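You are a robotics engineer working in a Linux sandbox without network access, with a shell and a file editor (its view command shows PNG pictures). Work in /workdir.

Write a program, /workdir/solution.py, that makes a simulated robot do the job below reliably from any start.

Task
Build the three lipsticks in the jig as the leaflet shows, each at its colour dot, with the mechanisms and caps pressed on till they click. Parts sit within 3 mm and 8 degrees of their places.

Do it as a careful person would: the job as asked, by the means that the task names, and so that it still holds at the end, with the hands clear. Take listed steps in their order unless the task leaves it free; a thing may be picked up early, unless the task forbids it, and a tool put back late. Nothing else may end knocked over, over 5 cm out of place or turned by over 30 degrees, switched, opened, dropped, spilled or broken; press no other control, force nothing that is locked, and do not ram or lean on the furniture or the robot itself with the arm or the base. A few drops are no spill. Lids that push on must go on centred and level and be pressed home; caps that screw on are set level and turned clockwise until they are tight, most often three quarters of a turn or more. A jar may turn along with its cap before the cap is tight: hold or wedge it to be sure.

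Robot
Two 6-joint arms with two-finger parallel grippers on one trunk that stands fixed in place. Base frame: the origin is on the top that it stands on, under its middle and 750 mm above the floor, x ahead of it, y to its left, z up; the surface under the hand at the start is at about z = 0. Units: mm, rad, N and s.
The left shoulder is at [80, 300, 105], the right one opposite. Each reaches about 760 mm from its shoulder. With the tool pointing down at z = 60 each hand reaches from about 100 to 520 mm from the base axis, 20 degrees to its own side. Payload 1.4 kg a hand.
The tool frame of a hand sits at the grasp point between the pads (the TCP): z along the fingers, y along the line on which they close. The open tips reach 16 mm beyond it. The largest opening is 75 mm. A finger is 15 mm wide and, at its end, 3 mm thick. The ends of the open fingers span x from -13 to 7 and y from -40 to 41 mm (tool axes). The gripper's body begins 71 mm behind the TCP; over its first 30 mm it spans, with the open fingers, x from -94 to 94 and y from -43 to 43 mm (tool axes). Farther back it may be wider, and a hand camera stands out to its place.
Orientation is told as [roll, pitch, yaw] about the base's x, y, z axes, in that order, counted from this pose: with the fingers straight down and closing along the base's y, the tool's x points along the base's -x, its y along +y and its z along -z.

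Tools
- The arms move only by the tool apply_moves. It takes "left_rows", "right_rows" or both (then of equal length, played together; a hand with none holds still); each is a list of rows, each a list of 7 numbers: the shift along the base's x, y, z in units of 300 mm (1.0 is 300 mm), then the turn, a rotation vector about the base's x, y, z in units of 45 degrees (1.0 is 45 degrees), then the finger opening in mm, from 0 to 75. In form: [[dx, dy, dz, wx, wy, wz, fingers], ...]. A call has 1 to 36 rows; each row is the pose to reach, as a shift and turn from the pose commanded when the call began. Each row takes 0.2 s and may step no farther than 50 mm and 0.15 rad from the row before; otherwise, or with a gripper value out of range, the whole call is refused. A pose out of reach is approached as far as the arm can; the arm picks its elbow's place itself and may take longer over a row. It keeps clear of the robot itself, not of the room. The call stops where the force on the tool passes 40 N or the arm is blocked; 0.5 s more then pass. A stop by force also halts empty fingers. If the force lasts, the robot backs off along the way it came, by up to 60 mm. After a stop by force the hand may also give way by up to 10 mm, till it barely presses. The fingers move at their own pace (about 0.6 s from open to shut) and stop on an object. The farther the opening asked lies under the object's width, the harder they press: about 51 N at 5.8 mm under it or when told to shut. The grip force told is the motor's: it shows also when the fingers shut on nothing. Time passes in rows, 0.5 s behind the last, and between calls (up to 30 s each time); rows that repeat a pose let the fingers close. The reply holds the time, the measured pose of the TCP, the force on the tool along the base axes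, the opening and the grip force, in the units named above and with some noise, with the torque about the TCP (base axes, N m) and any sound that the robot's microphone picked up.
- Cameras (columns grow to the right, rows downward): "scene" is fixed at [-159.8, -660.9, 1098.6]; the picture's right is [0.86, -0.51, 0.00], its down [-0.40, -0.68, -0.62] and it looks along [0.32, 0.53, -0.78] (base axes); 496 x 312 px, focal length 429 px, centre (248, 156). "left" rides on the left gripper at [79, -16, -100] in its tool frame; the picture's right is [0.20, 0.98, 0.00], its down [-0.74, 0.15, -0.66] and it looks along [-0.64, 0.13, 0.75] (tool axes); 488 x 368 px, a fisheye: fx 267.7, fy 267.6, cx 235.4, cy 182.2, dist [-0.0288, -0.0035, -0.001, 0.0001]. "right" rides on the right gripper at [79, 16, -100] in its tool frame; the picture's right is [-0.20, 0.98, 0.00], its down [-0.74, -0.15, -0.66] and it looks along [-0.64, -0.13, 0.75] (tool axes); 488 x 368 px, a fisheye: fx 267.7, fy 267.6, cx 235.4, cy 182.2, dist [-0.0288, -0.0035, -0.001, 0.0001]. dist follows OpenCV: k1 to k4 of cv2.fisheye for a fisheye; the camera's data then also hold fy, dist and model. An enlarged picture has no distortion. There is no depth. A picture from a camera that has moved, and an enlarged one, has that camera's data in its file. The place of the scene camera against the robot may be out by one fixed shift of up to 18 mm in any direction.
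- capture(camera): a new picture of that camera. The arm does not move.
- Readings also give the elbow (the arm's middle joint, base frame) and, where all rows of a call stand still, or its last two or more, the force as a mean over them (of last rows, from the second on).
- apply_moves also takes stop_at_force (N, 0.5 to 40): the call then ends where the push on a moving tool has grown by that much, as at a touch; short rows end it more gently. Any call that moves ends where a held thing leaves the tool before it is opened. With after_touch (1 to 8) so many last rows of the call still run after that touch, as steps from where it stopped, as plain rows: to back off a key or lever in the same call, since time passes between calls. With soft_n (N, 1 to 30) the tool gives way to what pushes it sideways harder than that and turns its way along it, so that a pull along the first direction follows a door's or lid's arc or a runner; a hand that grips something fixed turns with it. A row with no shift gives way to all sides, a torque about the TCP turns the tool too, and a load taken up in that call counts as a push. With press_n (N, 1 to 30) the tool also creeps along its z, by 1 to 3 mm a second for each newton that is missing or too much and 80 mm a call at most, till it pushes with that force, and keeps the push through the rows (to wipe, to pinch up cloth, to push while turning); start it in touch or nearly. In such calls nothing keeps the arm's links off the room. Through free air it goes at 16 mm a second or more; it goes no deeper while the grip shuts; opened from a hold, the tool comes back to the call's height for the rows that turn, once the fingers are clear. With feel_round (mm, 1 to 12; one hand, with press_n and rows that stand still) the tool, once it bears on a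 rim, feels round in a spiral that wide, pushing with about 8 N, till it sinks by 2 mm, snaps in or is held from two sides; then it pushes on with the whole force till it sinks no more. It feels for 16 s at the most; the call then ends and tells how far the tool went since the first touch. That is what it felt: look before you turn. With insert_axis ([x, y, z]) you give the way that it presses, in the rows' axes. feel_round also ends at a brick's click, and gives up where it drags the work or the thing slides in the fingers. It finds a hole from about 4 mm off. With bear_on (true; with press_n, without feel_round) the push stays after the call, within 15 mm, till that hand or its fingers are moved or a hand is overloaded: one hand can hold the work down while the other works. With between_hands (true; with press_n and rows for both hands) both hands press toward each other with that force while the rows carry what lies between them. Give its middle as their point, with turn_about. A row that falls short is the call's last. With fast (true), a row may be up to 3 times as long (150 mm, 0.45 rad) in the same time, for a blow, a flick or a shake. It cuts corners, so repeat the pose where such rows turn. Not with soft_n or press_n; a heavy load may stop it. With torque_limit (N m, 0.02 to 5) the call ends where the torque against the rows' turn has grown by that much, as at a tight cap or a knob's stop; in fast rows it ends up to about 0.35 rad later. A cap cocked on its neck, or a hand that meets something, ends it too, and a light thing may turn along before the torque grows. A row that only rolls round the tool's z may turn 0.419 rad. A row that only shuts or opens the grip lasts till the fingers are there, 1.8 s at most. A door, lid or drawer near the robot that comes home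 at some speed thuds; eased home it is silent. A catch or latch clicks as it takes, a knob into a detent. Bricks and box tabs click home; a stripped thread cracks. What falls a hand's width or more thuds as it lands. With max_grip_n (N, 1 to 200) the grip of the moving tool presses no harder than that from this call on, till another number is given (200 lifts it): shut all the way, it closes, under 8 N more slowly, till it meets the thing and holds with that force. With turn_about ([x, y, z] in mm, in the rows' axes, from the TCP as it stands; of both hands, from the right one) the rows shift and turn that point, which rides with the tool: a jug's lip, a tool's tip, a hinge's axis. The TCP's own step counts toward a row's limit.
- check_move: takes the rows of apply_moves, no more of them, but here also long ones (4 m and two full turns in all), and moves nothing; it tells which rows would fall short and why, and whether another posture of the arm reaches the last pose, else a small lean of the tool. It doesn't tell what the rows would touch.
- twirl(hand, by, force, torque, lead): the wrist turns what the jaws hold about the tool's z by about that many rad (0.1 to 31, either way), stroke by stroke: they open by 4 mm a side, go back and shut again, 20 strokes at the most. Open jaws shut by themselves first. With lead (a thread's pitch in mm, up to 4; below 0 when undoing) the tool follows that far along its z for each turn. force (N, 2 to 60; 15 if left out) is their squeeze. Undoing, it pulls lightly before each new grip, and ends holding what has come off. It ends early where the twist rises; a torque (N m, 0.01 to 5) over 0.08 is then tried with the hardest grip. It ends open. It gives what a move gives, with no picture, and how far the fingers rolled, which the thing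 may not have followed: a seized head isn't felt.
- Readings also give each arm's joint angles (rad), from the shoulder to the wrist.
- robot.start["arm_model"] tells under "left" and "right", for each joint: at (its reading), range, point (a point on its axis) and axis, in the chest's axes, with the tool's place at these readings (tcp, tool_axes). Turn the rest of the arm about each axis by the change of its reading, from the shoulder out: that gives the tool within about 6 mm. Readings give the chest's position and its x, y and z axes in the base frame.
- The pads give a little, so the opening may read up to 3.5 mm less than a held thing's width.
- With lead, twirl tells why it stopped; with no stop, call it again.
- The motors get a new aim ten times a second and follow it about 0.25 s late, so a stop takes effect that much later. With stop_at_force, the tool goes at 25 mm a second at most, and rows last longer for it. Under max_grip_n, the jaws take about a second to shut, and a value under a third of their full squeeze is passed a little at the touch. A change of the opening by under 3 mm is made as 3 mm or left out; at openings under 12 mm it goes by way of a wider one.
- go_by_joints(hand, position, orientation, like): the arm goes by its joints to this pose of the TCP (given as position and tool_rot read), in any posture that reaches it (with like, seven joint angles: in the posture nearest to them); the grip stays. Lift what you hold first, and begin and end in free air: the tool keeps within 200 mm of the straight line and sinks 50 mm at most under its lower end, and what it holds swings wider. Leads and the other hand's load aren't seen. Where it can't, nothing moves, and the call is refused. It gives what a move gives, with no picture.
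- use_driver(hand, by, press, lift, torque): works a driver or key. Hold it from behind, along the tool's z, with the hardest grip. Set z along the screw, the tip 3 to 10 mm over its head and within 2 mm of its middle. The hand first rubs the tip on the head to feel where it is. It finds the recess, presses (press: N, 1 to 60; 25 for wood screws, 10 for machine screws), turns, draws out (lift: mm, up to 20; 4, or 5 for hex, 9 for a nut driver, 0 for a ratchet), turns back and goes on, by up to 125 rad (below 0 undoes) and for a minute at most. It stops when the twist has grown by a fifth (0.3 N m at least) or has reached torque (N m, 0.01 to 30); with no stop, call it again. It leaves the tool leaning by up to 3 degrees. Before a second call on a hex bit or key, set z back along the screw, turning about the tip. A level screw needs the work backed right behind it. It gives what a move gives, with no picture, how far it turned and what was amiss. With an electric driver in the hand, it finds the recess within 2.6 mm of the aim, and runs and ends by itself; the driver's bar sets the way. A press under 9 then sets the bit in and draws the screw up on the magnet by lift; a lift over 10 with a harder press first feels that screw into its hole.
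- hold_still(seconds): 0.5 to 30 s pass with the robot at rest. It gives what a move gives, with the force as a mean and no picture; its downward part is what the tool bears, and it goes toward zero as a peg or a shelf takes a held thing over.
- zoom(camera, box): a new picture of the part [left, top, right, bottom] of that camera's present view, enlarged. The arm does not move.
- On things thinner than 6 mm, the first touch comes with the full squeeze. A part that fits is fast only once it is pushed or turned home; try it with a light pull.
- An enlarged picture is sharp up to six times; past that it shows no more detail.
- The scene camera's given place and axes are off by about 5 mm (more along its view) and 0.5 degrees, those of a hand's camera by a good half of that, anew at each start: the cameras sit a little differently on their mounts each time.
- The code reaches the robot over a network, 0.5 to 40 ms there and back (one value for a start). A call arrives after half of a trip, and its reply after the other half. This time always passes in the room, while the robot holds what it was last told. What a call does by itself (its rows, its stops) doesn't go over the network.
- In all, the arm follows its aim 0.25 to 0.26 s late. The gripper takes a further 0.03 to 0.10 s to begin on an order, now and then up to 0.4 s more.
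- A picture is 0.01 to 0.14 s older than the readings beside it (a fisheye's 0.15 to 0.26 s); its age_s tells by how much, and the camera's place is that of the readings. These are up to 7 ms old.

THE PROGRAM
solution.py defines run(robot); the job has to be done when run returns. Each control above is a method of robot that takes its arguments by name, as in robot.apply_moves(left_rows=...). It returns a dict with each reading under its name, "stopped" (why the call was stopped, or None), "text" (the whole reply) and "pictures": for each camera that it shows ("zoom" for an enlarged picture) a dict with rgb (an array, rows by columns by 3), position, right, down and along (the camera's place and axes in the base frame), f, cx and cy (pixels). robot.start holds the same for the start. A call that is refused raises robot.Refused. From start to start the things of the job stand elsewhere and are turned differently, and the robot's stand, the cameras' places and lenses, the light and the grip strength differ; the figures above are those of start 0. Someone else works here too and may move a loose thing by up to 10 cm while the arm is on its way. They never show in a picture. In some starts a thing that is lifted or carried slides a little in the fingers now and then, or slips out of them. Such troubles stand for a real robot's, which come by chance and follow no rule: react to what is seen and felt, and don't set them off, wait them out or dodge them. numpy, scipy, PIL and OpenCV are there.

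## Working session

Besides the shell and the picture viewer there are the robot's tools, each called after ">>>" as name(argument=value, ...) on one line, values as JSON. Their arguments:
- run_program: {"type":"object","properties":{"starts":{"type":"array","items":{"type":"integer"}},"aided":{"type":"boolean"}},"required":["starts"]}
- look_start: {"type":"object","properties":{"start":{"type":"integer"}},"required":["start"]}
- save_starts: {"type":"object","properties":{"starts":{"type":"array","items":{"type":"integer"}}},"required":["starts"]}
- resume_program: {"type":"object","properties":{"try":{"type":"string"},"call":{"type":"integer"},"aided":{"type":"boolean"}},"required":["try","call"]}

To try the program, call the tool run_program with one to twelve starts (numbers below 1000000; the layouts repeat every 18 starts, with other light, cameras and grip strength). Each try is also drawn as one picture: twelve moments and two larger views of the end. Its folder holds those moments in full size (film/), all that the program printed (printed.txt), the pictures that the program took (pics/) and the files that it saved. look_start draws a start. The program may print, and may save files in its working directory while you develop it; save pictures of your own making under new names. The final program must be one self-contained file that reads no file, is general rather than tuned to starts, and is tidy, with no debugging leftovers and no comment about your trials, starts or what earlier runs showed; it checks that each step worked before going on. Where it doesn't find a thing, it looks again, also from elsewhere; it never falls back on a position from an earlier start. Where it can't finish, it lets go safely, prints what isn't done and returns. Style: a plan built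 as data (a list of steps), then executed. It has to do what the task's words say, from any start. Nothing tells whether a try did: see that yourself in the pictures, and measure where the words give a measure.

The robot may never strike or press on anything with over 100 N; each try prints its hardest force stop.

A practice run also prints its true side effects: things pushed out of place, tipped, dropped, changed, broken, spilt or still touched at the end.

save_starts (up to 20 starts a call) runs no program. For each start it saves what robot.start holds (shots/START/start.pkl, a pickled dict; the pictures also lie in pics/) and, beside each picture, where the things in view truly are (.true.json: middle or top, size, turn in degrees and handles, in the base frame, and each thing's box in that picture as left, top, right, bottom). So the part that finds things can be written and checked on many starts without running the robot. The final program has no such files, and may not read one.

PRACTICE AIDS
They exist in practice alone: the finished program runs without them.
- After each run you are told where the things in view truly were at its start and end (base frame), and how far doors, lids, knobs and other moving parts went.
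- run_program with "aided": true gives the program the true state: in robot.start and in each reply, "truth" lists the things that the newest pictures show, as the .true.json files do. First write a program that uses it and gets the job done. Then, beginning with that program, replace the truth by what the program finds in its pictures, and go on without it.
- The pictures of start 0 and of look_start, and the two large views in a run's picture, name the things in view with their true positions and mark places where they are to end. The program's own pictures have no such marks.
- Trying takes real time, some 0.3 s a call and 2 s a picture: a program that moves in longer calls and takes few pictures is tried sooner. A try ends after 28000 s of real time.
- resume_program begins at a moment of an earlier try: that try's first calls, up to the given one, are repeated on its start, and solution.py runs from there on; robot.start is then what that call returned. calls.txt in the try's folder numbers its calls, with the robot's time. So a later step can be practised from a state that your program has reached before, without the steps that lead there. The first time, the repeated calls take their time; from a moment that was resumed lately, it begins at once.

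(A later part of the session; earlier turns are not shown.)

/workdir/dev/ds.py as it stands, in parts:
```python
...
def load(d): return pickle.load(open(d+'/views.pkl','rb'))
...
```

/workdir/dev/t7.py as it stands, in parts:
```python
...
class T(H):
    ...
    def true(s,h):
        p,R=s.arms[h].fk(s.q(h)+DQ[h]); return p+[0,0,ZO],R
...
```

```bash
cd /workdir && cat dev/src/40_arm.py dev/src/50_room.py
```

```text
# ---------------------------------------------------------------- arms

def camera_pose(data):
    axes = np.c_[data['right'], data['down'], data['along']]
    return Pose(data['position'], turn(rotation_vector(axes)))


def ball(centre, radius):
    """Points that mark out a ball, to be framed in a picture."""
    return centre + radius * unit(grid([-1, 0, 1], [-1, 0, 1], [-1, 0, 1]))


class Misreading:
    """How the tool's true pose follows from the joint readings. Each joint has an offset and sags
    under the hand's weight; at the start pose the position and the sag read as zeroed."""
    USUAL = np.array([[0] * 6, [0, 0.18, 0.23, 0.15, 0.35, 0], [0] * 6]) * DEG
    SCATTER = np.array([[0.4, 0.5, 0.5, 2.2, 1.4, 2.2], [0, 0.06, 0.08, 0.2, 0.3, 0],
                        [1.5 / DEG] * 3 + [0.2] * 3]) * DEG

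    def __init__(self, chain, deviations=0.0):
        self.chain = chain
        self.offsets, self.sag, slack = self.USUAL + self.SCATTER * deviations
        play = self.play(chain.home)
        spin = turn(slack[3:] - (play - self.offsets) @ chain.axes)
        self.anchor = Pose(chain.tool.p + slack[:3] - spin @ chain.links(chain.home + play)[0].p, spin)

    def play(self, q):
        tool, points, axes = self.chain.links(q)
        weight = (tool @ Pose([-30, 0, -110])).p[..., None, :]
        return self.offsets - self.sag * (np.cross(weight - points, UP) * axes).sum(-1) / 100

    def pose_at(self, q):
        return self.anchor @ self.chain.links(q + self.play(q))[0]

    def joints_for(self, poses):
        """The joint readings at which the tool has these poses, and their margin to any limit."""
        q, solved = self.chain.solve(self.anchor.inverse() @ poses)
        q = q - self.play(q)
        return q, np.where(solved, self.chain.margin(q), -1.0)


class Arm:
    """One arm. Its poses are the true ones, as far as its misreading is known."""
    CRUISE = 138.0
    WIDE = 75.0

    def __init__(self, robot, side):
        self.robot, self.side, self.inward = robot, side, -1 if side == 'left' else 1
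        self.chain = Chain(robot.start['arm_model'][side], robot.start['chest position'])
        self.reply, self.lens = robot.start, robot.start['pictures'][side]
        self.nominal = self.mount = self.told.inverse() @ camera_pose(self.lens)
        self.model, self.opening = Misreading(self.chain), self.WIDE

    def reading(self, name):
        return np.array(self.reply[f'{self.side}_{name}'], float)

    @property
    def told(self):
        spin = Rotation.from_euler('xyz', self.reading('tool_rot')).as_matrix()
        return Pose(self.reading('position'), spin @ attitude(0.0, 0.0))

    @property
    def pose(self):
        return self.model.pose_at(self.chain.solve(self.told)[0])

    def margin(self, poses):
        return self.model.joints_for(poses)[1]

    def send(self, changes, **options):
        rows = [[*change[:3] / 300, *change[3:] / (45 * DEG), self.opening] for change in changes]
        self.reply = self.robot.apply_moves(**{f'{self.side}_rows': np.array(rows).tolist()}, **options)
        return self.reply

    def follow(self, poses, **options):
        """Moves through the poses and rests at the last. Returns why it was stopped, if it was."""
        wanted = self.chain.links(self.model.joints_for(poses)[0])[0]
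        done = 0
        while done < len(wanted.p):
            ahead = np.vstack([np.zeros(6), self.told.change_to(wanted[done:done + 18])])
            rows = []
            for a, b in zip(ahead, ahead[1:]):
                count = int(max(np.linalg.norm((b - a)[:3]) / 45, np.linalg.norm((b - a)[3:]) / 0.14)) + 1
                rows += list(np.linspace(a, b, count + 1)[1:])
            if self.send(rows + rows[-1:], **options)['stopped']:
                return self.reply['stopped']
            done += 18
        return None

    def glide(self, goal, step=30.0, **options):
        """Moves straight to the goal."""
        start = self.pose
        change = start.change_to(goal)
        count = int(max(np.linalg.norm(change[:3]) / step, np.linalg.norm(change[3:]) / 0.11)) + 1
        return self.follow(start.nudged(np.linspace(0, change, count + 1)[1:]), **options)

    def settle(self, goal, tolerance=0.8):
        """Glides to the goal, and again until the soft joints have come near enough."""
        for _ in range(4):
            stopped = self.glide(goal)
            if stopped:
                raise Setback(f'the {self.side} arm was stopped: {stopped}')
            miss = self.pose.change_to(goal)
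            if np.linalg.norm(miss[:3]) < tolerance and np.linalg.norm(miss[3:]) < tolerance * DEG:
                return
        if np.linalg.norm(miss[:3]) > tolerance + 4:
            raise Setback(f'the {self.side} arm stays {np.linalg.norm(miss[:3]):.0f} mm short of its goal')

    def raised(self, pose, height=CRUISE):
        """The pose lifted to a height, leaning outward as little as the wrist then needs."""
        bearing = self.chain.polar(pose.p)[1]
        leans = np.arange(0, 41, 4) * DEG
        changes = np.c_[np.tile(UP * max(0.0, height - pose.p[2]), (len(leans), 1)),
                        np.outer(leans, [np.sin(bearing), -np.cos(bearing), 0])]
        options = pose.nudged(changes)
        return options[np.argmax(np.minimum(self.margin(options), 0.04))]

    def arc(self, start, goal):
        """Poses from start to goal that swing round the arm's foot."""
        ends = []
        for pose in (start, goal):
            radius, bearing = self.chain.polar(pose.p)
            spin = turn(-UP * bearing) @ pose.R @ attitude(0.0, 0.0)
            ends.append([radius, bearing, pose.p[2], *Rotation.from_matrix(spin).as_euler('zyx')])
        change = np.abs(np.subtract(*ends))
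        length = np.linalg.norm([change[0], change[1] * max(ends[0][0], ends[1][0]), change[2]])
        count = int(max(length / 35, (change[1] + np.linalg.norm(change[3:])) / 0.13)) + 1
        radius, bearing, height, *angles = np.linspace(*ends, count + 1)[1:].T
        spin = Rotation.from_euler('zyx', np.transpose(angles)).as_matrix()
        return Pose(np.c_[self.chain.foot + (radius * [np.cos(bearing), np.sin(bearing)]).T, height],
                    turn(np.outer(bearing, UP)) @ spin @ attitude(0.0, 0.0))

    def rise(self):
        """Goes straight up to where the hand and its load clear everything on the table."""
        here = self.pose
        if here.p[2] < self.CRUISE - 6:
            self.glide(self.raised(here))

    def travel(self, goal, tolerance=4.0):
        """Rises, swings over and comes down on the goal."""
        self.rise()
        stopped = self.follow(self.arc(self.pose, self.raised(goal)))
        if stopped:
            raise Setback(f'the {self.side} arm was stopped on its way: {stopped}')
        if np.linalg.norm(self.pose.change_to(goal) * np.repeat([1, 1 / DEG], 3)) > tolerance:
            self.settle(goal, tolerance)

    def set_fingers(self, opening):
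        self.opening = opening
        self.send(np.zeros((3, 6)))
        return float(self.reading('width'))

    def look(self, points):
        """An enlarged picture that holds the points. It carries the tool's pose and the joint readings."""
        local = (self.pose @ self.mount).inward(points)
        angle = np.arctan2(np.hypot(*local[:, :2].T), local[:, 2])[:, None]
        pixels = [self.lens['cx'], self.lens['cy']] + self.lens['f'] * angle * unit(local[:, :2])
        size = np.array(self.lens['rgb'].shape[1::-1])
        low = np.clip(pixels.min(0), 0, size - 30)
        high = np.clip(pixels.max(0), low + 30, size)
        data = self.robot.zoom(camera=self.side, box=[*map(float, low), *map(float, high)])['pictures']['zoom']
        q = self.chain.solve(camera_pose(data) @ self.nominal.inverse())[0]
        tool = self.model.pose_at(q)
        picture = Picture(data, tool @ self.mount, [Body(Fingers(float(self.reading('width'))), tool)])
        picture.tool, picture.joints = tool, q
        return picture


# ---------------------------------------------------------------- the room

def hand_points(opening):
    """Points on the outside of the fingers, the gripper's body and the camera, in the tool's frame."""
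    z, across, out, side = grid([17, 12, 6, -2, -11, -25, -45], np.linspace(0, 1, 5), [0, 1], [-1, 1]).T
    thick = np.interp(z, [-45, -11, 17], [21, 7.5, 3])
    fingers = np.c_[5.5 + across * (0.9 * z - 27), side * (opening / 2 + out * thick), z]
    return np.vstack([fingers, grid([-94, -44, 8], [-50, 0, 50], [-71, -130]), ball([86, 0, -108], 36)])


class Room:
    """What is known of the table: the jig, the parts that lie about and the three stacks in the jig."""
    LEAFLET_GAP, LEAFLET_LEAN, LEAFLET_REACH, WALL_GAP = 175.0, 15 * DEG, 235.0, 560.0

    def __init__(self, arms):
        self.arms, self.jig, self.loose, self.stacks = arms, None, [], [[], [], []]
        self.holes = {}

    def parts(self):
        return self.loose + [part for stack in self.stacks for part in stack]

    def furniture_gap(self, arm, points):
        """Distance of a hand's points from the leaflet, the wall, the trunk and the arms' feet."""
        x, y, z = np.moveaxis(points - self.jig.p * [1, 1, 0], -1, 0)
        leaflet = (self.LEAFLET_GAP - x) * np.cos(self.LEAFLET_LEAN) + z * np.sin(self.LEAFLET_LEAN)
        gaps = [np.maximum(leaflet, abs(y) - self.LEAFLET_REACH), self.WALL_GAP - y,
                np.linalg.norm(points[..., :2] + 0.2 * points[..., 2:] * [1, 0], axis=-1) - 40]
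        gaps += [np.linalg.norm(points[..., :2] - each.chain.foot, axis=-1) - (42 if each is arm else 90)
                 for each in self.arms]
        return np.min(gaps, 0)

    def clutter_gap(self, points, skip=()):
        """Distance of the points from the parts, each taken as a column that stands on the table."""
        gap = np.full(points.shape[:-1], 99.0)
        for part in self.parts():
            if part not in skip:
                upright = abs(part.pose.axis[2]) > 0.9
                radius = part.shape.radius if upright else part.shape.reach
                top = part.middle[2] + (part.shape.height / 2 if upright else part.shape.radius)
                beside = np.linalg.norm(points[..., :2] - part.middle[:2], axis=-1) - radius
                gap = np.minimum(gap, np.maximum(beside, points[..., 2] - top))
        return gap

    def viewpoint(self, arm, target, swing=0.0, tilt=10 * DEG, distance=270.0):
        """A safe pose near the wanted kind that shows the target clear of the fingers, and its cost."""
        swings, tilts, distances = grid(span(90, 15) * DEG, np.arange(0, 51, 10) * DEG, np.arange(220, 521, 30)).T
        R = attitude(arm.chain.polar(target)[1] + swings, tilts)
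        ray = unit(np.array([-0.3, -arm.mount.p[1] / 300, 1.0]))
        poses = Pose(target - (R @ (arm.mount.p + distances[:, None] * ray)[..., None])[..., 0], R)
        cost = (((swings - swing) / (50 * DEG)) ** 2 + ((tilts - tilt) / (20 * DEG)) ** 2
                + ((distances - distance) / 60) ** 2)
        points = (poses[:, None] @ Pose(hand_points(arm.WIDE))).p
        radius, bearing = arm.chain.polar(poses.p)
        safe = ((arm.margin(poses) > 0.05) & (poses.p[:, 2] > arm.CRUISE - 5) & (radius > 150)
                & (abs(bearing) < 85 * DEG) & (self.furniture_gap(arm, points).min(-1) > 30))
        cost = np.where(safe, cost, np.inf)
        return poses[np.argmin(cost)], cost.min()

    def make_way_for(self, arm):
        """Draws the other arm back to its own side."""
        other = self.arms[arm is self.arms[0]]
        for bearing in -other.inward * np.array([40, 25, 10, 0]) * DEG:
            place = np.r_[other.chain.foot + 210 * np.array([np.cos(bearing), np.sin(bearing)]), 180]
            rest = Pose(place, attitude(bearing, 15 * DEG))
            if self.jig and self.furniture_gap(other, rest.outward(hand_points(arm.WIDE))).min() > 10:
                break
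        if np.linalg.norm(other.pose.p - rest.p) > 40:
            other.travel(rest, tolerance=30)


# ---------------------------------------------------------------- calibration

class Calibration:
    """Finds each camera's place on its hand from the fingers, and the errors of the joints and
    the place of the jig from sightings of the jig."""

    def __init__(self, room):
        self.room, self.fingers, self.solutions = room, {}, {}
        self.sightings = {arm: [] for arm in room.arms}

    def measure_mount(self, arm):
        picture = arm.look(arm.pose.outward(grid([-30, 8], [-58, 58], [-25, 22])))
        fingers = Body(picture.screens.pop().shape, Pose(np.zeros(3)))
        picture.camera = arm.nominal
        changes = shifts(span(9, 0.6), span(7, 0.6), span(9, 0.6))
        fit = picture.fit([fingers], spread(4.0, 0.4 * DEG), changes=changes)
        if fit.support < 0.4:
            raise Setback(f'the {arm.side} camera does not show its fingers clearly')
        self.fingers[arm] = fit.pose, np.linalg.cholesky(fit.covariance + spread(0.3, 0.1 * DEG))
        arm.mount = fit.pose.inverse() @ arm.nominal

    def learn(self, arm, picture, fit):
        """Adds a sighting, and fits the arm's errors and the jig's place to all that the arm has seen."""
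        to_camera = np.kron(np.eye(2), picture.camera.R.T)
        covariance = to_camera @ (fit.covariance + spread(0.5, 0.15 * DEG)) @ to_camera.T
        seen = picture.camera.inverse() @ fit.pose
        self.sightings[arm].append((picture.joints, seen.p, seen.R, np.linalg.inv(np.linalg.cholesky(covariance))))
        joints, places, turns, whiten = map(np.array, zip(*self.sightings[arm]))
        fingers, looseness = self.fingers[arm]

        def unpack(x):
            jig = Pose([fit.pose.p[0] + 50 * x[0], fit.pose.p[1] + 50 * x[1], JIG.TOP], turn(UP * x[2]))
            mount = fingers.nudged(looseness @ x[21:]).inverse() @ arm.nominal
            return jig, Misreading(arm.chain, x[3:21].reshape(3, 6)), mount

        def misfit(x):
            jig, model, mount = unpack(x)
            miss = ((model.pose_at(joints) @ mount).inverse() @ jig).change_to(Pose(places, turns))
            miss = (whiten @ miss[..., None]).ravel()
            return np.r_[x, miss / (1 + (miss / 3) ** 2) ** 0.25]

        self.solutions[arm] = least_squares(misfit, self.solutions.get(arm, np.zeros(27)), ftol=1e-3).x
        self.room.jig, arm.model, arm.mount = unpack(self.solutions[arm])

    def sight(self, arm, points):
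        """Looks for the jig in a picture of the points, and learns from it if it shows."""
        picture = arm.look(points)
        fit = find_jig(picture)
        if fit.support < 0.55 or fit.count < 150:
            return None
        self.learn(arm, picture, fit)
        return picture, fit

    def discover(self):
        for bearing, arm in product(np.array([35, 0, 65]) * DEG, self.room.arms):
            self.room.make_way_for(arm)
            bearing = bearing * arm.inward
            place = np.r_[arm.chain.foot + 210 * np.array([np.cos(bearing), np.sin(bearing)]), 190]
            arm.travel(Pose(place, attitude(bearing, 15 * DEG)), tolerance=20)
            if arm not in self.fingers:
                self.measure_mount(arm)
            if self.sight(arm, arm.pose.outward(grid([-140, 60], [-200, 200], [200]))):
                return
        raise Setback('the jig is nowhere to be seen')

    def perform(self, arm):
        """Sights the jig from several sides."""
        self.room.make_way_for(arm)
        for swing, tilt, distance in [(0, 20, 330), (-50, 10, 270), (0, 0, 250), (50, 10, 270), (0, 40, 300)]:
            pose, cost = self.room.viewpoint(arm, self.room.jig.p, swing * DEG, tilt * DEG, distance)
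            if cost < np.inf:
                arm.travel(pose, tolerance=20)
                if arm not in self.fingers:
                    self.measure_mount(arm)
                self.sight(arm, self.room.jig.outward(JIG.CORNERS * 1.25))
```

```bash
cd /workdir && cat dev/mk.py dev/tail_rec.py dev/tail_survey.py dev/ds.py dev/det6.py; cat /tmp/lf.py; cat mont.py
```

```text
"""mk.py [tail.py] -> solution.py ; without a tail the final program"""
import sys,glob
src=''.join(open(f).read().rstrip('\n')+'\n\n\n' for f in sorted(glob.glob('/workdir/dev/src/*.py'))).rstrip('\n')+'\n'
open('/workdir/dev/sol.py','w').write(src)
for t in sys.argv[1:]: src+='\n\n'+open(t).read()
open('/workdir/solution.py','w').write(src)
print(len(src.splitlines()),'lines')
# ---- development only: recording
import pickle, time as _time
_VIEWS, _TAG, _LAST = [], [''], {}
class _Spy:
    def __init__(s, robot): s.r, s.start = robot, robot.start
    def __getattr__(s, name):
        def call(**kw):
            out = getattr(s.r, name)(**kw); _LAST[name] = out
            if out.get('truth'): _LAST['truth'] = out['truth']
            return out
        return call
_look = Arm.look
def _rec_look(self, points):
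    pic = _look(self, points)
    r = _LAST['zoom']; d = r['pictures']['zoom']
    pic.index = len(_VIEWS)
    pic.rgb = d['rgb']
    _VIEWS.append(dict(side=self.side, f=d['f'], cx=d['cx'], cy=d['cy'], png=cv2.imencode('.png', d['rgb'])[1], cam=(pic.camera.p, pic.camera.R),
                       tool=(pic.tool.p, pic.tool.R), q=pic.joints, width=float(self.reading('width')), truth=r.get('truth'), tag=_TAG[0]))
    return pic
Arm.look = _rec_look
def _save(**more):
    pickle.dump(dict(views=_VIEWS, **more), open('views.pkl', 'wb'))
np.set_printoptions(suppress=True, precision=2, linewidth=170)
def log(*a, **k): print(*a, file=open('log.txt', 'a'))
def run(robot):
    robot = _Spy(robot)
    arms = [Arm(robot, s) for s in ('left', 'right')]
    room = Room(arms); cal = Calibration(room)
    _add = cal.add
    def add(arm, pic, fit):
        before = None if room.jig is None else room.jig.change_to(fit.pose) / np.repeat([1, DEG], 3)
        _add(arm, pic, fit)
        log(pic.index, arm.side, 'sup %.2f n %d' % (fit.support, fit.count), 'miss', before, 'jig', room.jig.p, flush=True)
    cal.add = add
    try:
        _TAG[0] = 'cal'
        cal.discover()
        for arm in arms:
            cal.perform(arm)
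            log(arm.side, arm.errors.ravel() / DEG, arm.nominal.change_to(arm.mount) / np.repeat([1, DEG], 3))
        _TAG[0] = 'survey'
        spots = [np.array([x, room.jig.p[1] + y, 20.]) for k, y in enumerate([-340, -170, 0, 170, 340]) for x in [110, 270, 430][::1 - 2 * (k % 2)]]
        for spot in spots:
            (pose, cost), arm = min(((room.viewpoint(a, spot), a) for a in arms), key=lambda o: o[0][1])
            log('spot', spot, arm.side, round(cost, 1), pose.p)
            if cost < np.inf:
                room.make_way_for(arm)
                arm.travel(pose, tolerance=20)
                arm.look(spot + grid([-85, 85], [-90, 90], [-20, 30]))
        _TAG[0] = 'leaflet'
        arm = arms[0] if room.jig.p[1] > 0 else arms[1]
        room.make_way_for(arm)
        b = arm.chain.polar(room.jig.p + [200, 0, 0])[1]
        arm.travel(Pose(np.r_[arm.chain.foot + 230 * np.array([np.cos(b), np.sin(b)]), 230], attitude(b * 0.8, 50 * DEG)), tolerance=20)
        arm.look(room.jig.p + grid([200, 260], [-230, 230], [-20, 270]))
        arm.look(room.jig.p + grid([200, 230], [-60, 230], [20, 170]))
    finally:
        _save(jig=(room.jig.p, room.jig.R) if room.jig is not None else None)
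"""offline access to recorded views"""
import sys,glob,pickle,re
sys.path.insert(0,'/workdir/dev')
from sol import *
np.set_printoptions(suppress=True,precision=2,linewidth=170)
SURVEY={int(re.search(r'start(\d+)',d).group(1)):d for d in sorted(glob.glob('/workdir/runs/01[2345]_start*'))}
def load(d): return pickle.load(open(d+'/views.pkl','rb'))
def pic(v):
    rgb=cv2.imdecode(v['png'],1); tool=Pose(*v['tool'])
    p=Picture(dict(rgb=rgb,f=v['f'],cx=v['cx'],cy=v['cy']),Pose(*v['cam']),[Body(Fingers(v['width']),tool)])
    p.rgb=rgb;p.tool=tool; return p
def truth(D):
    T={}
    for v in D['views']:
        for t in v['truth'] or []: T[(t['name'],tuple(t['centre']))]=t
    return list(T.values())
def draw(p,bodies,colour=(255,255,0),img=None,scale=1):
    img=cv2.resize(p.rgb,None,fx=scale,fy=scale,interpolation=cv2.INTER_CUBIC) if img is None else img
    if bodies:
        for u in p.project(p.outline(bodies)[:,:3])*scale: cv2.circle(img,tuple(int(x) for x in u),0 if scale==1 else 1,colour,-1)
    return img
def sheet(imgs,cols,out='/tmp/m.png',scale=1.0):
    imgs=[cv2.resize(i,None,fx=scale,fy=scale,interpolation=cv2.INTER_AREA) if scale!=1 else i for i in imgs]
    h=max(i.shape[0] for i in imgs);w=max(i.shape[1] for i in imgs)
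    M=np.zeros((h*((len(imgs)+cols-1)//cols),w*cols,3),np.uint8)
    for k,i in enumerate(imgs): M[k//cols*h:k//cols*h+i.shape[0],k%cols*w:k%cols*w+i.shape[1]]=i
    cv2.imwrite(out,M[...,::-1])
def label(img,text,at=(3,14),colour=(255,255,0)):
    img=np.ascontiguousarray(img); cv2.putText(img,str(text),tuple(int(a) for a in at),0,0.45,(0,0,0),3); cv2.putText(img,str(text),tuple(int(a) for a in at),0,0.45,colour,1); return img
from det0 import *
LAB,TF=pickle.load(open('/tmp/det1.pkl','rb'))
def job(s):
    cv2.setNumThreads(1)
    D=load(SURVEY[s]);A,b,T=TF[s];found=[]
    for i,v in enumerate(D['views']):
        if v['tag']=='survey':
            for q in standing_parts(pic(v)): q.view=i;found.append(q)
    M=distinct(found,lambda q:q.pose.p[:2],16);out=[];used=[]
    for n,p in T:
        m=[q for q in M if q.kind==kind_of(n) and np.linalg.norm(A@p+b-q.pose.p[:2])<9 and (not q.colour or n.startswith(q.colour))]
        used+=m
        if not m: out.append(f'MISS {n} {p}')
    out+=[f'FALSE {q} {(q.pose.p[:2]-[0,D["jig"][0][1]]).round()} {q.support:.2f} v{q.view}' for q in M if q not in used]
    print(s,'min %.2f'%min(q.support for q in used),*out,sep=' | ',flush=True)
    return s,found
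if __name__=='__main__':
    with mp.Pool(2) as P: pickle.dump(dict(P.map(job,[int(a) for a in sys.argv[1:]] or sorted(SURVEY))),open('/tmp/det6.pkl','wb'))
import sys; sys.path.insert(0,'/workdir/dev')
from ds import *
class Sheet:
    def __init__(s,w,h): s.w,s.h=w,h; s.middle=np.zeros(3); s.reach=300
    def outline(s,eye=None):
        c=np.array([[0,-s.w/2,0],[0,s.w/2,0],[0,s.w/2,s.h],[0,-s.w/2,s.h]])
        return np.vstack([line(a,b,50) for a,b in zip(c,np.roll(c,-1,0))])
ims=[];ims2=[]
for s in sorted(SURVEY):
    D=load(SURVEY[s]); J=Pose(*D['jig'])
    V=[v for v in D['views'] if v['tag']=='leaflet']
    if not V: continue
    p=pic(V[0]); best=None
    for w,h in [(420,297),(420,310),(400,300),(430,305),(410,310)]:
      for y0 in (-70,0,70):
        ch=np.zeros((0,6)); g=grid(span(36,4),span(40,4),span(8,2)*DEG,span(6,3)*DEG); ch=np.c_[g[:,:2],0*g[:,0],0*g[:,0],g[:,3],g[:,2]]
        f=p.fit([Body(Sheet(w,h),Pose([J.p[0]+205,J.p[1]+y0,0],turn([0,30*DEG,0])))],spread([20,20,3],np.array([.5,4,4])*DEG),changes=ch,blur=3,reaches=(8,6,4,3,2,1.5))
        if best is None or f.support>best[0].support: best=f,w,h
    f,w,h=best
    print(s,w,h,'%.2f'%f.support,f.pose.p-J.p*[1,1,0],np.degrees(rotation_vector(f.pose.R)))
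    y,z=np.meshgrid(np.arange(70,-70,-0.55),np.arange(185,85,-0.55))
    P=f.pose.outward(np.dstack([0*y,y,z])); q=pic(V[1])
    im=sample(q.rgb,q.project(P),cv2.INTER_CUBIC); im0=sample(p.rgb,p.project(P),cv2.INTER_CUBIC)
    im=np.where(im.sum(-1,keepdims=True)==0,im0,im)
    ims.append(label(im,s))
sheet(ims,6)
import sys
from PIL import Image, ImageDraw
def mont(files,out,cols=2,scale=1.0,label=True):
    ims=[Image.open(f).convert('RGB') for f in files]
    ims=[i.resize((int(i.width*scale),int(i.height*scale)),Image.LANCZOS) for i in ims]
    w=max(i.width for i in ims);h=max(i.height for i in ims)
    rows=(len(ims)+cols-1)//cols
    M=Image.new('RGB',(w*cols,h*rows))
    for k,i in enumerate(ims):
        if label: ImageDraw.Draw(i).text((3,3),'/'.join(files[k].split('/')[-3:]).replace('/pics',''),fill=(255,255,0))
        M.paste(i,((k%cols)*w,(k//cols)*h))
    M.save(out)
if __name__=='__main__':
    mont(sys.argv[4:],sys.argv[1],int(sys.argv[2]),float(sys.argv[3]))
```

View /workdir/start0/pics/000_scene.png

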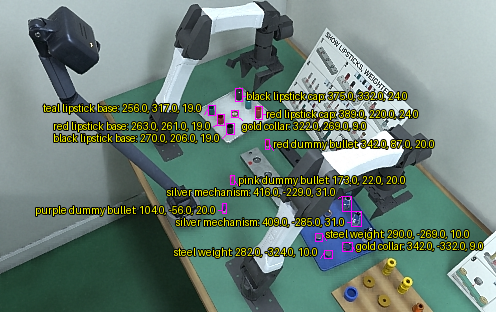

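```bash
cd /workdir && cat dev/det0.py dev/det1.py; cat tab.py; ls runs/008_start25 runs/008_start25/pics | head -40; cat runs/008_start25/calls.txt | head -30; cat dev/t7.py | head -120
```

```text
from ds import *
import time,multiprocessing as mp
KINDS=list(SHAPES)
def kind_of(n):
    return next((k for k in KINDS if n.endswith(k)),None)
def job(s):
    cv2.setNumThreads(1)
    D=load(SURVEY[s]); out=[]
    for i,v in enumerate(D['views']):
        if v['tag']!='survey': continue
        p=pic(v)
        for k in KINDS:
            for sc,f in standing_candidates(p,k): out.append((s,i,k,sc,f.support,f.count,f.pose.p,f.pose.R))
    return out
if __name__=='__main__':
    t=time.time()
    with mp.Pool(2) as P: R=sum(P.map(job,[int(a) for a in sys.argv[1:]] or sorted(SURVEY)),[])
    pickle.dump(R,open('/tmp/det0.pkl','wb')); print(time.time()-t,len(R))
from det0 import *
R=pickle.load(open('/tmp/det0.pkl','rb'))
def all_truth(s):
    T=[(t['name'],np.array(t['centre'][:2])) for t in truth(load(SURVEY[s])) if kind_of(t['name']) and any(w in t['name'] for w in('lipstick','steel weight','dummy','gold collar','silver'))]
    # complete the tray grids
    def P(n): return [p for m,p in T if m==n]
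    if not P('teal lipstick cap'): T.append(('teal lipstick cap',(P('red lipstick cap')[0]+P('black lipstick cap')[0])/2))
    M=P('silver mechanism');W=P('steel weight')
    if len(M)==2:
        W=sorted(W,key=lambda p:-p[1]);M=sorted(M,key=lambda p:-p[1]);T.append(('silver mechanism',M[0]+W[2]-W[0]))
    return T
LAB=[];TF={}
for s in sorted(SURVEY):
    T=all_truth(s); C=[r for r in R if r[0]==s]
    A=np.eye(2);b=np.zeros(2)
    for gate in (25,10,6):
        pr=[(r[6][:2],p) for r in C if r[4]>0.6 and r[5]>40 for n,p in T if kind_of(n)==r[2] and np.linalg.norm(A@p+b-r[6][:2])<gate]
        X=np.array([p for _,p in pr]);Y=np.array([q for q,_ in pr]);H=(X-X.mean(0)).T@(Y-Y.mean(0));a=np.arctan2(H[0,1]-H[1,0],H[0,0]+H[1,1]);A=turn(UP*a)[:2,:2];b=Y.mean(0)-A@X.mean(0)
    e=np.linalg.norm(X@A.T+b-Y,axis=1);TF[s]=(A,b,T)
    best=[]
    for n,p in T:
        m=[r[4] for r in C if kind_of(n)==r[2] and np.linalg.norm(A@p+b-r[6][:2])<7 and r[5]>30]
        best.append((max(m,default=0),n,p))
    best.sort(key=lambda x:x[0])
    print(s,len(T),'rot %.1f'%np.degrees(a),'shift@jig',(A@[280,0]+b-[280,0]).round(0),'err rms %.1f max %.1f'%(np.sqrt((e**2).mean()),e.max()),'weakest',[('%.2f'%x[0],x[1].split()[0][:4]+' '+x[1].split()[-1][:4]) for x in best[:3]])
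    for r in C:
        m=[n for n,p in T if kind_of(n)==r[2] and np.linalg.norm(A@p+b-r[6][:2])<7]
        LAB.append(r+(m[0] if m else None,))
pickle.dump((LAB,TF),open('/tmp/det1.pkl','wb'))
for k in KINDS:
    t=np.array([r[4] for r in LAB if r[2]==k and r[8]]);f=np.array([r[4] for r in LAB if r[2]==k and not r[8] and r[5]>30])
    print(k,len(t),'true pct',np.percentile(t,[2,10,50,90]),'false top',np.sort(f)[::-1][[0,5,20,50,100]])
import json,pickle,numpy as np
for s in range(18):
    st=pickle.load(open(f'shots/{s}/start.pkl','rb'))
    T={}
    for c in ['scene','left','right']:
        for t in json.load(open(f'shots/{s}/pics/000_{c}.true.json'))['things']:
            T[(t['name'],tuple(t['centre']))]=t
    p=st['pictures']['scene']
    print(s,'cam',p['position'],'f',p['f'],p['rgb'].shape,'L',st['left_position'],'R',st['right_position'], st['pictures']['left']['f'],st['pictures']['left']['rgb'].shape)
    print('   ','; '.join(f"{k[0].replace('lipstick ','').replace('dummy ','').replace('silver ','').replace('steel ','').replace('gold ','')} {int(k[1][0])},{int(k[1][1])}" for k in sorted(T)))
print(st.keys())
runs/008_start25:
calls.txt
film
film.png
log.pkl
pics
printed.txt
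solution.py

runs/008_start25/pics:
000_left.json
000_left.png
000_right.json
000_right.png
000_scene.json
000_scene.png
007_zoom.json
007_zoom.png
010_zoom.json
010_zoom.png
016_right.json
016_right.png
017_zoom.json
017_zoom.png
033_zoom.json
033_zoom.png
037_zoom.json
037_zoom.png
043_right.json
043_right.png
044_zoom.json
044_zoom.png
060_zoom.json
060_zoom.png
063_zoom.json
063_zoom.png
069_right.json
069_right.png
070_zoom.json
070_zoom.png
1 1.9 s apply_moves
2 3.1 s apply_moves
3 4.0 s apply_moves
4 4.9 s apply_moves
5 5.8 s apply_moves
6 5.8 s zoom
7 7.4 s apply_moves
8 8.7 s apply_moves
9 8.7 s zoom
10 10.4 s apply_moves
11 11.4 s apply_moves
12 14.5 s apply_moves
13 15.4 s apply_moves
14 15.4 s capture
15 15.5 s zoom
16 16.8 s apply_moves
17 18.5 s apply_moves
18 19.9 s apply_moves
19 20.8 s apply_moves
20 22.3 s apply_moves
21 23.6 s apply_moves
22 26.4 s apply_moves
23 28.1 s apply_moves
24 29.2 s apply_moves
25 30.1 s apply_moves
26 31.1 s apply_moves
27 32.0 s apply_moves
28 32.0 s zoom
29 33.5 s apply_moves
30 34.9 s apply_moves
"""experiments on start 7 with a hard-coded calibration (dev only)"""
from kin import *
DQ={'left':np.radians([0.55,-0.6,0.68,-2.02,0.45,-2.3]),'right':np.radians([-0.86,-0.2,0.2,0.05,0.05,1.3])}
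ZO=-2.5
class T(H):
    def __init__(s,robot):
        super().__init__(robot); s.arms={k:Arm(pickle.load(open('/workdir/shots/7/start.pkl','rb')),k) for k in DQ}
    def q(s,h): return s.arms[h].ik(*s.pose(h),np.array(s.last[h+'_joint angles'])[J])[0]
    def true(s,h):
        p,R=s.arms[h].fk(s.q(h)+DQ[h]); return p+[0,0,ZO],R
    def go(s,h,p,R,g=None,it=2,**kw):
        q,e=s.arms[h].ik(np.array(p,float)-[0,0,ZO],R,s.q(h))
        if s.arms[h].margin(q-DQ[h])<0 or e>1: print('unreachable',p,q)
        return s.goto(h,*s.arms[h].fk(q-DQ[h]),g,it,**kw)
    def grip(s,h,g,**kw):
        r=s.rel(h,[0,0,0],g=g,hold=3,**kw); return r
    def save(s):
        pickle.dump(s.log,open('log.pkl','wb'))
    def things(s,*words):
        for t in s.truth or []:
            if any(w in t['name'] for w in words): print('    ',t['name'],t['centre'],'tilt',t['tilt'],t['foot_top_z'])
```

```bash
cd /workdir && python -c "
import json
d=json.load(open('shots/0/pics/000_right.true.json'))
print({k:v for k,v in d.items() if k!='things'})
for t in d['things'][:3]: print(t)
" ; ls runs/008_start25/pics/*zoom.png runs/009_start25/pics/*zoom.png; python mont.py /tmp/m.png 4 0.7 $(ls runs/008_start25/pics/*zoom.png | head -16)
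```

```text
{'time_s': 0.0}
{'name': 'red lipstick base', 'centre': [263.0, 261.0, 19.0], 'size': [24.0, 24.0, 30.0], 'yaw': -83.0, 'tilt': 0, 'foot_top_z': [4.0, 34.0]}
{'name': 'steel weight', 'centre': [297.0, -213.0, 10.0], 'size': [18.0, 18.0, 11.0], 'yaw': -98.0, 'tilt': 0, 'foot_top_z': [4.0, 15.0], 'box': [290, -59, 324, -33]}
{'name': 'pink dummy bullet', 'centre': [173.0, 22.0, 20.0], 'size': [12.0, 12.0, 39.0], 'yaw': 167.0, 'tilt': 0, 'foot_top_z': [0.0, 39.0]}
runs/008_start25/pics/007_zoom.png
runs/008_start25/pics/010_zoom.png
runs/008_start25/pics/017_zoom.png
runs/008_start25/pics/033_zoom.png
runs/008_start25/pics/037_zoom.png
runs/008_start25/pics/044_zoom.png
runs/008_start25/pics/060_zoom.png
runs/008_start25/pics/063_zoom.png
runs/008_start25/pics/070_zoom.png
runs/008_start25/pics/086_zoom.png
runs/008_start25/pics/089_zoom.png
runs/008_start25/pics/096_zoom.png
runs/008_start25/pics/112_zoom.png
runs/008_start25/pics/115_zoom.png
runs/008_start25/pics/122_zoom.png
runs/008_start25/pics/137_zoom.png
runs/008_start25/pics/141_zoom.png
runs/008_start25/pics/148_zoom.png
runs/009_start25/pics/005_zoom.png
runs/009_start25/pics/012_zoom.png
runs/009_start25/pics/019_zoom.png
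runs/009_start25/pics/025_zoom.png
runs/009_start25/pics/032_zoom.png
runs/009_start25/pics/039_zoom.png
runs/009_start25/pics/046_zoom.png
runs/009_start25/pics/052_zoom.png
runs/009_start25/pics/059_zoom.png
runs/009_start25/pics/066_zoom.png
runs/009_start25/pics/073_zoom.png
runs/009_start25/pics/080_zoom.png
runs/009_start25/pics/086_zoom.png
runs/009_start25/pics/093_zoom.png
runs/009_start25/pics/100_zoom.png
runs/009_start25/pics/109_zoom.png
runs/009_start25/pics/116_zoom.png
runs/009_start25/pics/123_zoom.png
runs/009_start25/pics/130_zoom.png
runs/009_start25/pics/137_zoom.png
runs/009_start25/pics/143_zoom.png
```

View /tmp/m.png

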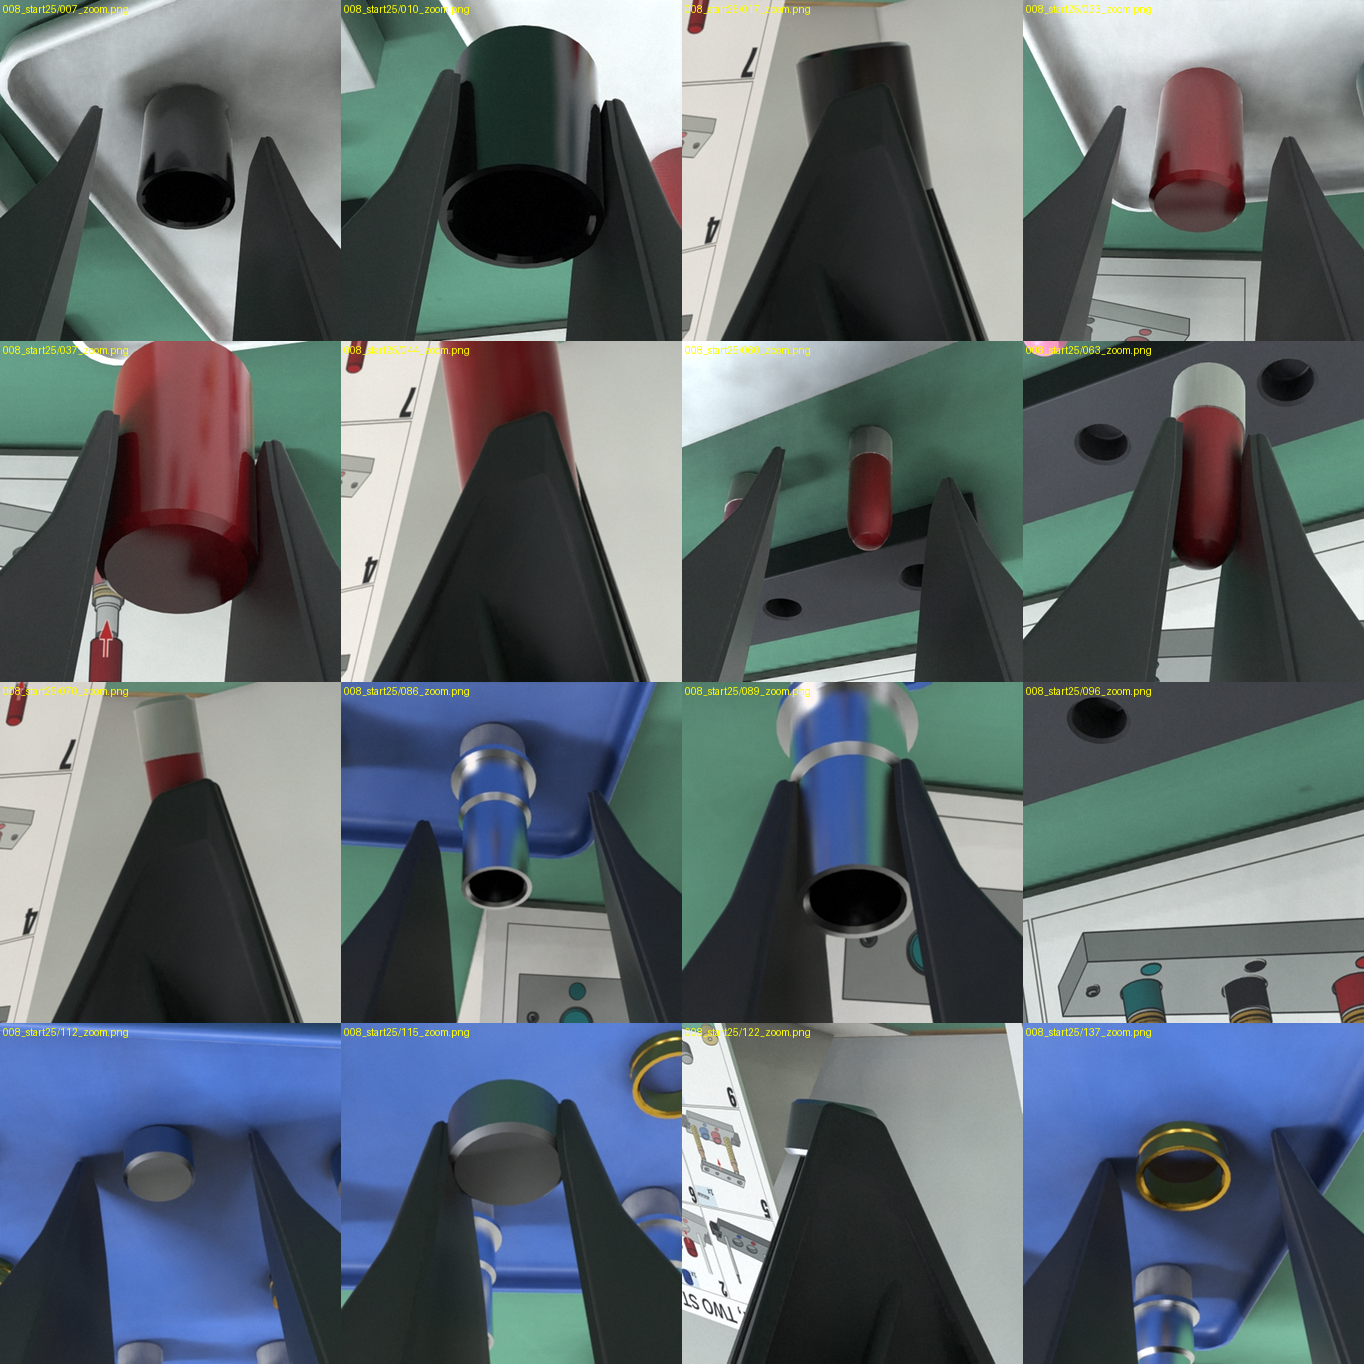

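```bash
cd /workdir && python - <<'E'
import pickle,numpy as np
st=pickle.load(open('shots/7/start.pkl','rb'))
m=st['arm_model']['left']
for k in m: print(k,np.round(m[k],2).tolist())
print(st['text'][:1500] if 'text' in st else st.keys())
E
sed -n 1,40p runs/008_start25/printed.txt | cut -c1-260
```

```text
at [0.01, 0.45, 0.0, 1.32, 1.4, 1.57, 0.01]
range [[-2.58, 3.02], [-1.54, 2.06], [0.0, 0.0], [0.03, 3.05], [-1.54, 1.54], [0.03, 3.11], [-2.06, 2.06]]
point [[60.0, 300.0, -40.9], [80.0, 299.8, 0.0], [80.0, 299.8, 0.0], [194.9, 299.1, 237.7], [446.9, 297.5, 248.0], [484.5, 297.2, 173.0], [444.0, 297.4, 138.8]]
axis [[0.0, 0.0, -1.0], [0.01, 1.0, 0.0], [0.0, 0.0, 0.0], [0.01, 1.0, 0.0], [0.01, 1.0, 0.0], [1.0, -0.01, -0.03], [0.03, 0.0, 1.0]]
black lipstick base [254.2, 200.9, 28.3] [-0.012, -0.14, -0.422] [0.459, -0.098, 0.0, 2.297, 0.801, 1.564, 0.037] F [0.0, -0.3, 1.0] w 22.9 59.2 None
     black lipstick base [255.0, 199.0, 102.0] tilt 0 [87.0, 117.0]
red lipstick cap [371.1, 219.6, 37.4] [-0.011, -0.135, -0.203] [0.244, 0.279, 0.0, 1.845, 0.883, 1.566, 0.042] F [-0.4, 0.7, 0.6] w 22.6 59.5 None
     red lipstick cap [376.0, 216.0, 95.0] tilt 0 [75.0, 115.0]
red dummy [334.2, 91.4, 34.4] [-0.014, -0.138, -0.602] [0.641, 0.363, 0.0, 1.744, 0.897, 1.562, 0.038] F [0.6, -0.4, -0.2] w 10.4 58.4 None
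     red dummy bullet [338.0, 87.0, 95.0] tilt 0 [75.0, 114.0]
mech [373.6, -182.1, 52.1] [-0.009, -0.176, 0.391] [0.365, 0.276, 0.0, 1.785, 0.902, 1.574, -0.026] F [0.2, 0.3, 0.6] w 15.4 58.7 None
     silver mechanism [374.0, -179.0, 88.0] tilt 1 [61.0, 115.0]
     silver mechanism [376.0, -241.0, 31.0] tilt 0 [4.0, 58.0]
weight [256.5, -239.5, 20.6] [-0.004, -0.176, 0.326] [0.304, -0.169, 0.0, 2.389, 0.747, 1.571, -0.023] F [0.6, -1.3, 0.2] w 16.2 58.1 None
     steel weight [255.0, -186.0, 10.0] tilt 0 [4.0, 15.0]
     steel weight [254.0, -240.0, 100.0] tilt 0 [94.0, 106.0]
     steel weight [256.0, -298.0, 10.0] tilt 0 [4.0, 15.0]
collar [315.2, -182.3, 20.7] [-0.005, -0.178, 0.461] [0.436, 0.119, 0.0, 2.11, 0.735, 1.571, -0.024] F [0.7, -0.4, 0.5] w 22.6 59.1 None
     gold collar [309.0, 264.0, 9.0] tilt 0 [4.0, 13.0]
     gold collar [311.0, -184.0, 96.0] tilt 1 [91.0, 101.0]
     gold collar [316.0, -297.0, 9.0] tilt 0 [4.0, 13.0]Traceback (most recent call last):
  File "<stdin>", line 4, in <module>
    return _wrapfunc(a, 'round', decimals=decimals, out=out)
    return _wrapit(obj, method, *args, **kwds)
    result = getattr(arr, method)(*args, **kwds)
numpy._core._exceptions._UFuncOutputCastingError: Cannot cast ufunc 'multiply' output from dtype('float64') to dtype('bool') with casting rule 'same_kind'
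```

```bash
cd /workdir && python mont.py /tmp/m.png 2 1.0 $(ls runs/012_start7/pics/*zoom.png | sed -n '3p;5p') $(ls runs/012_start7/pics/*zoom.png | tail -2)
```

```text
(no output)
```

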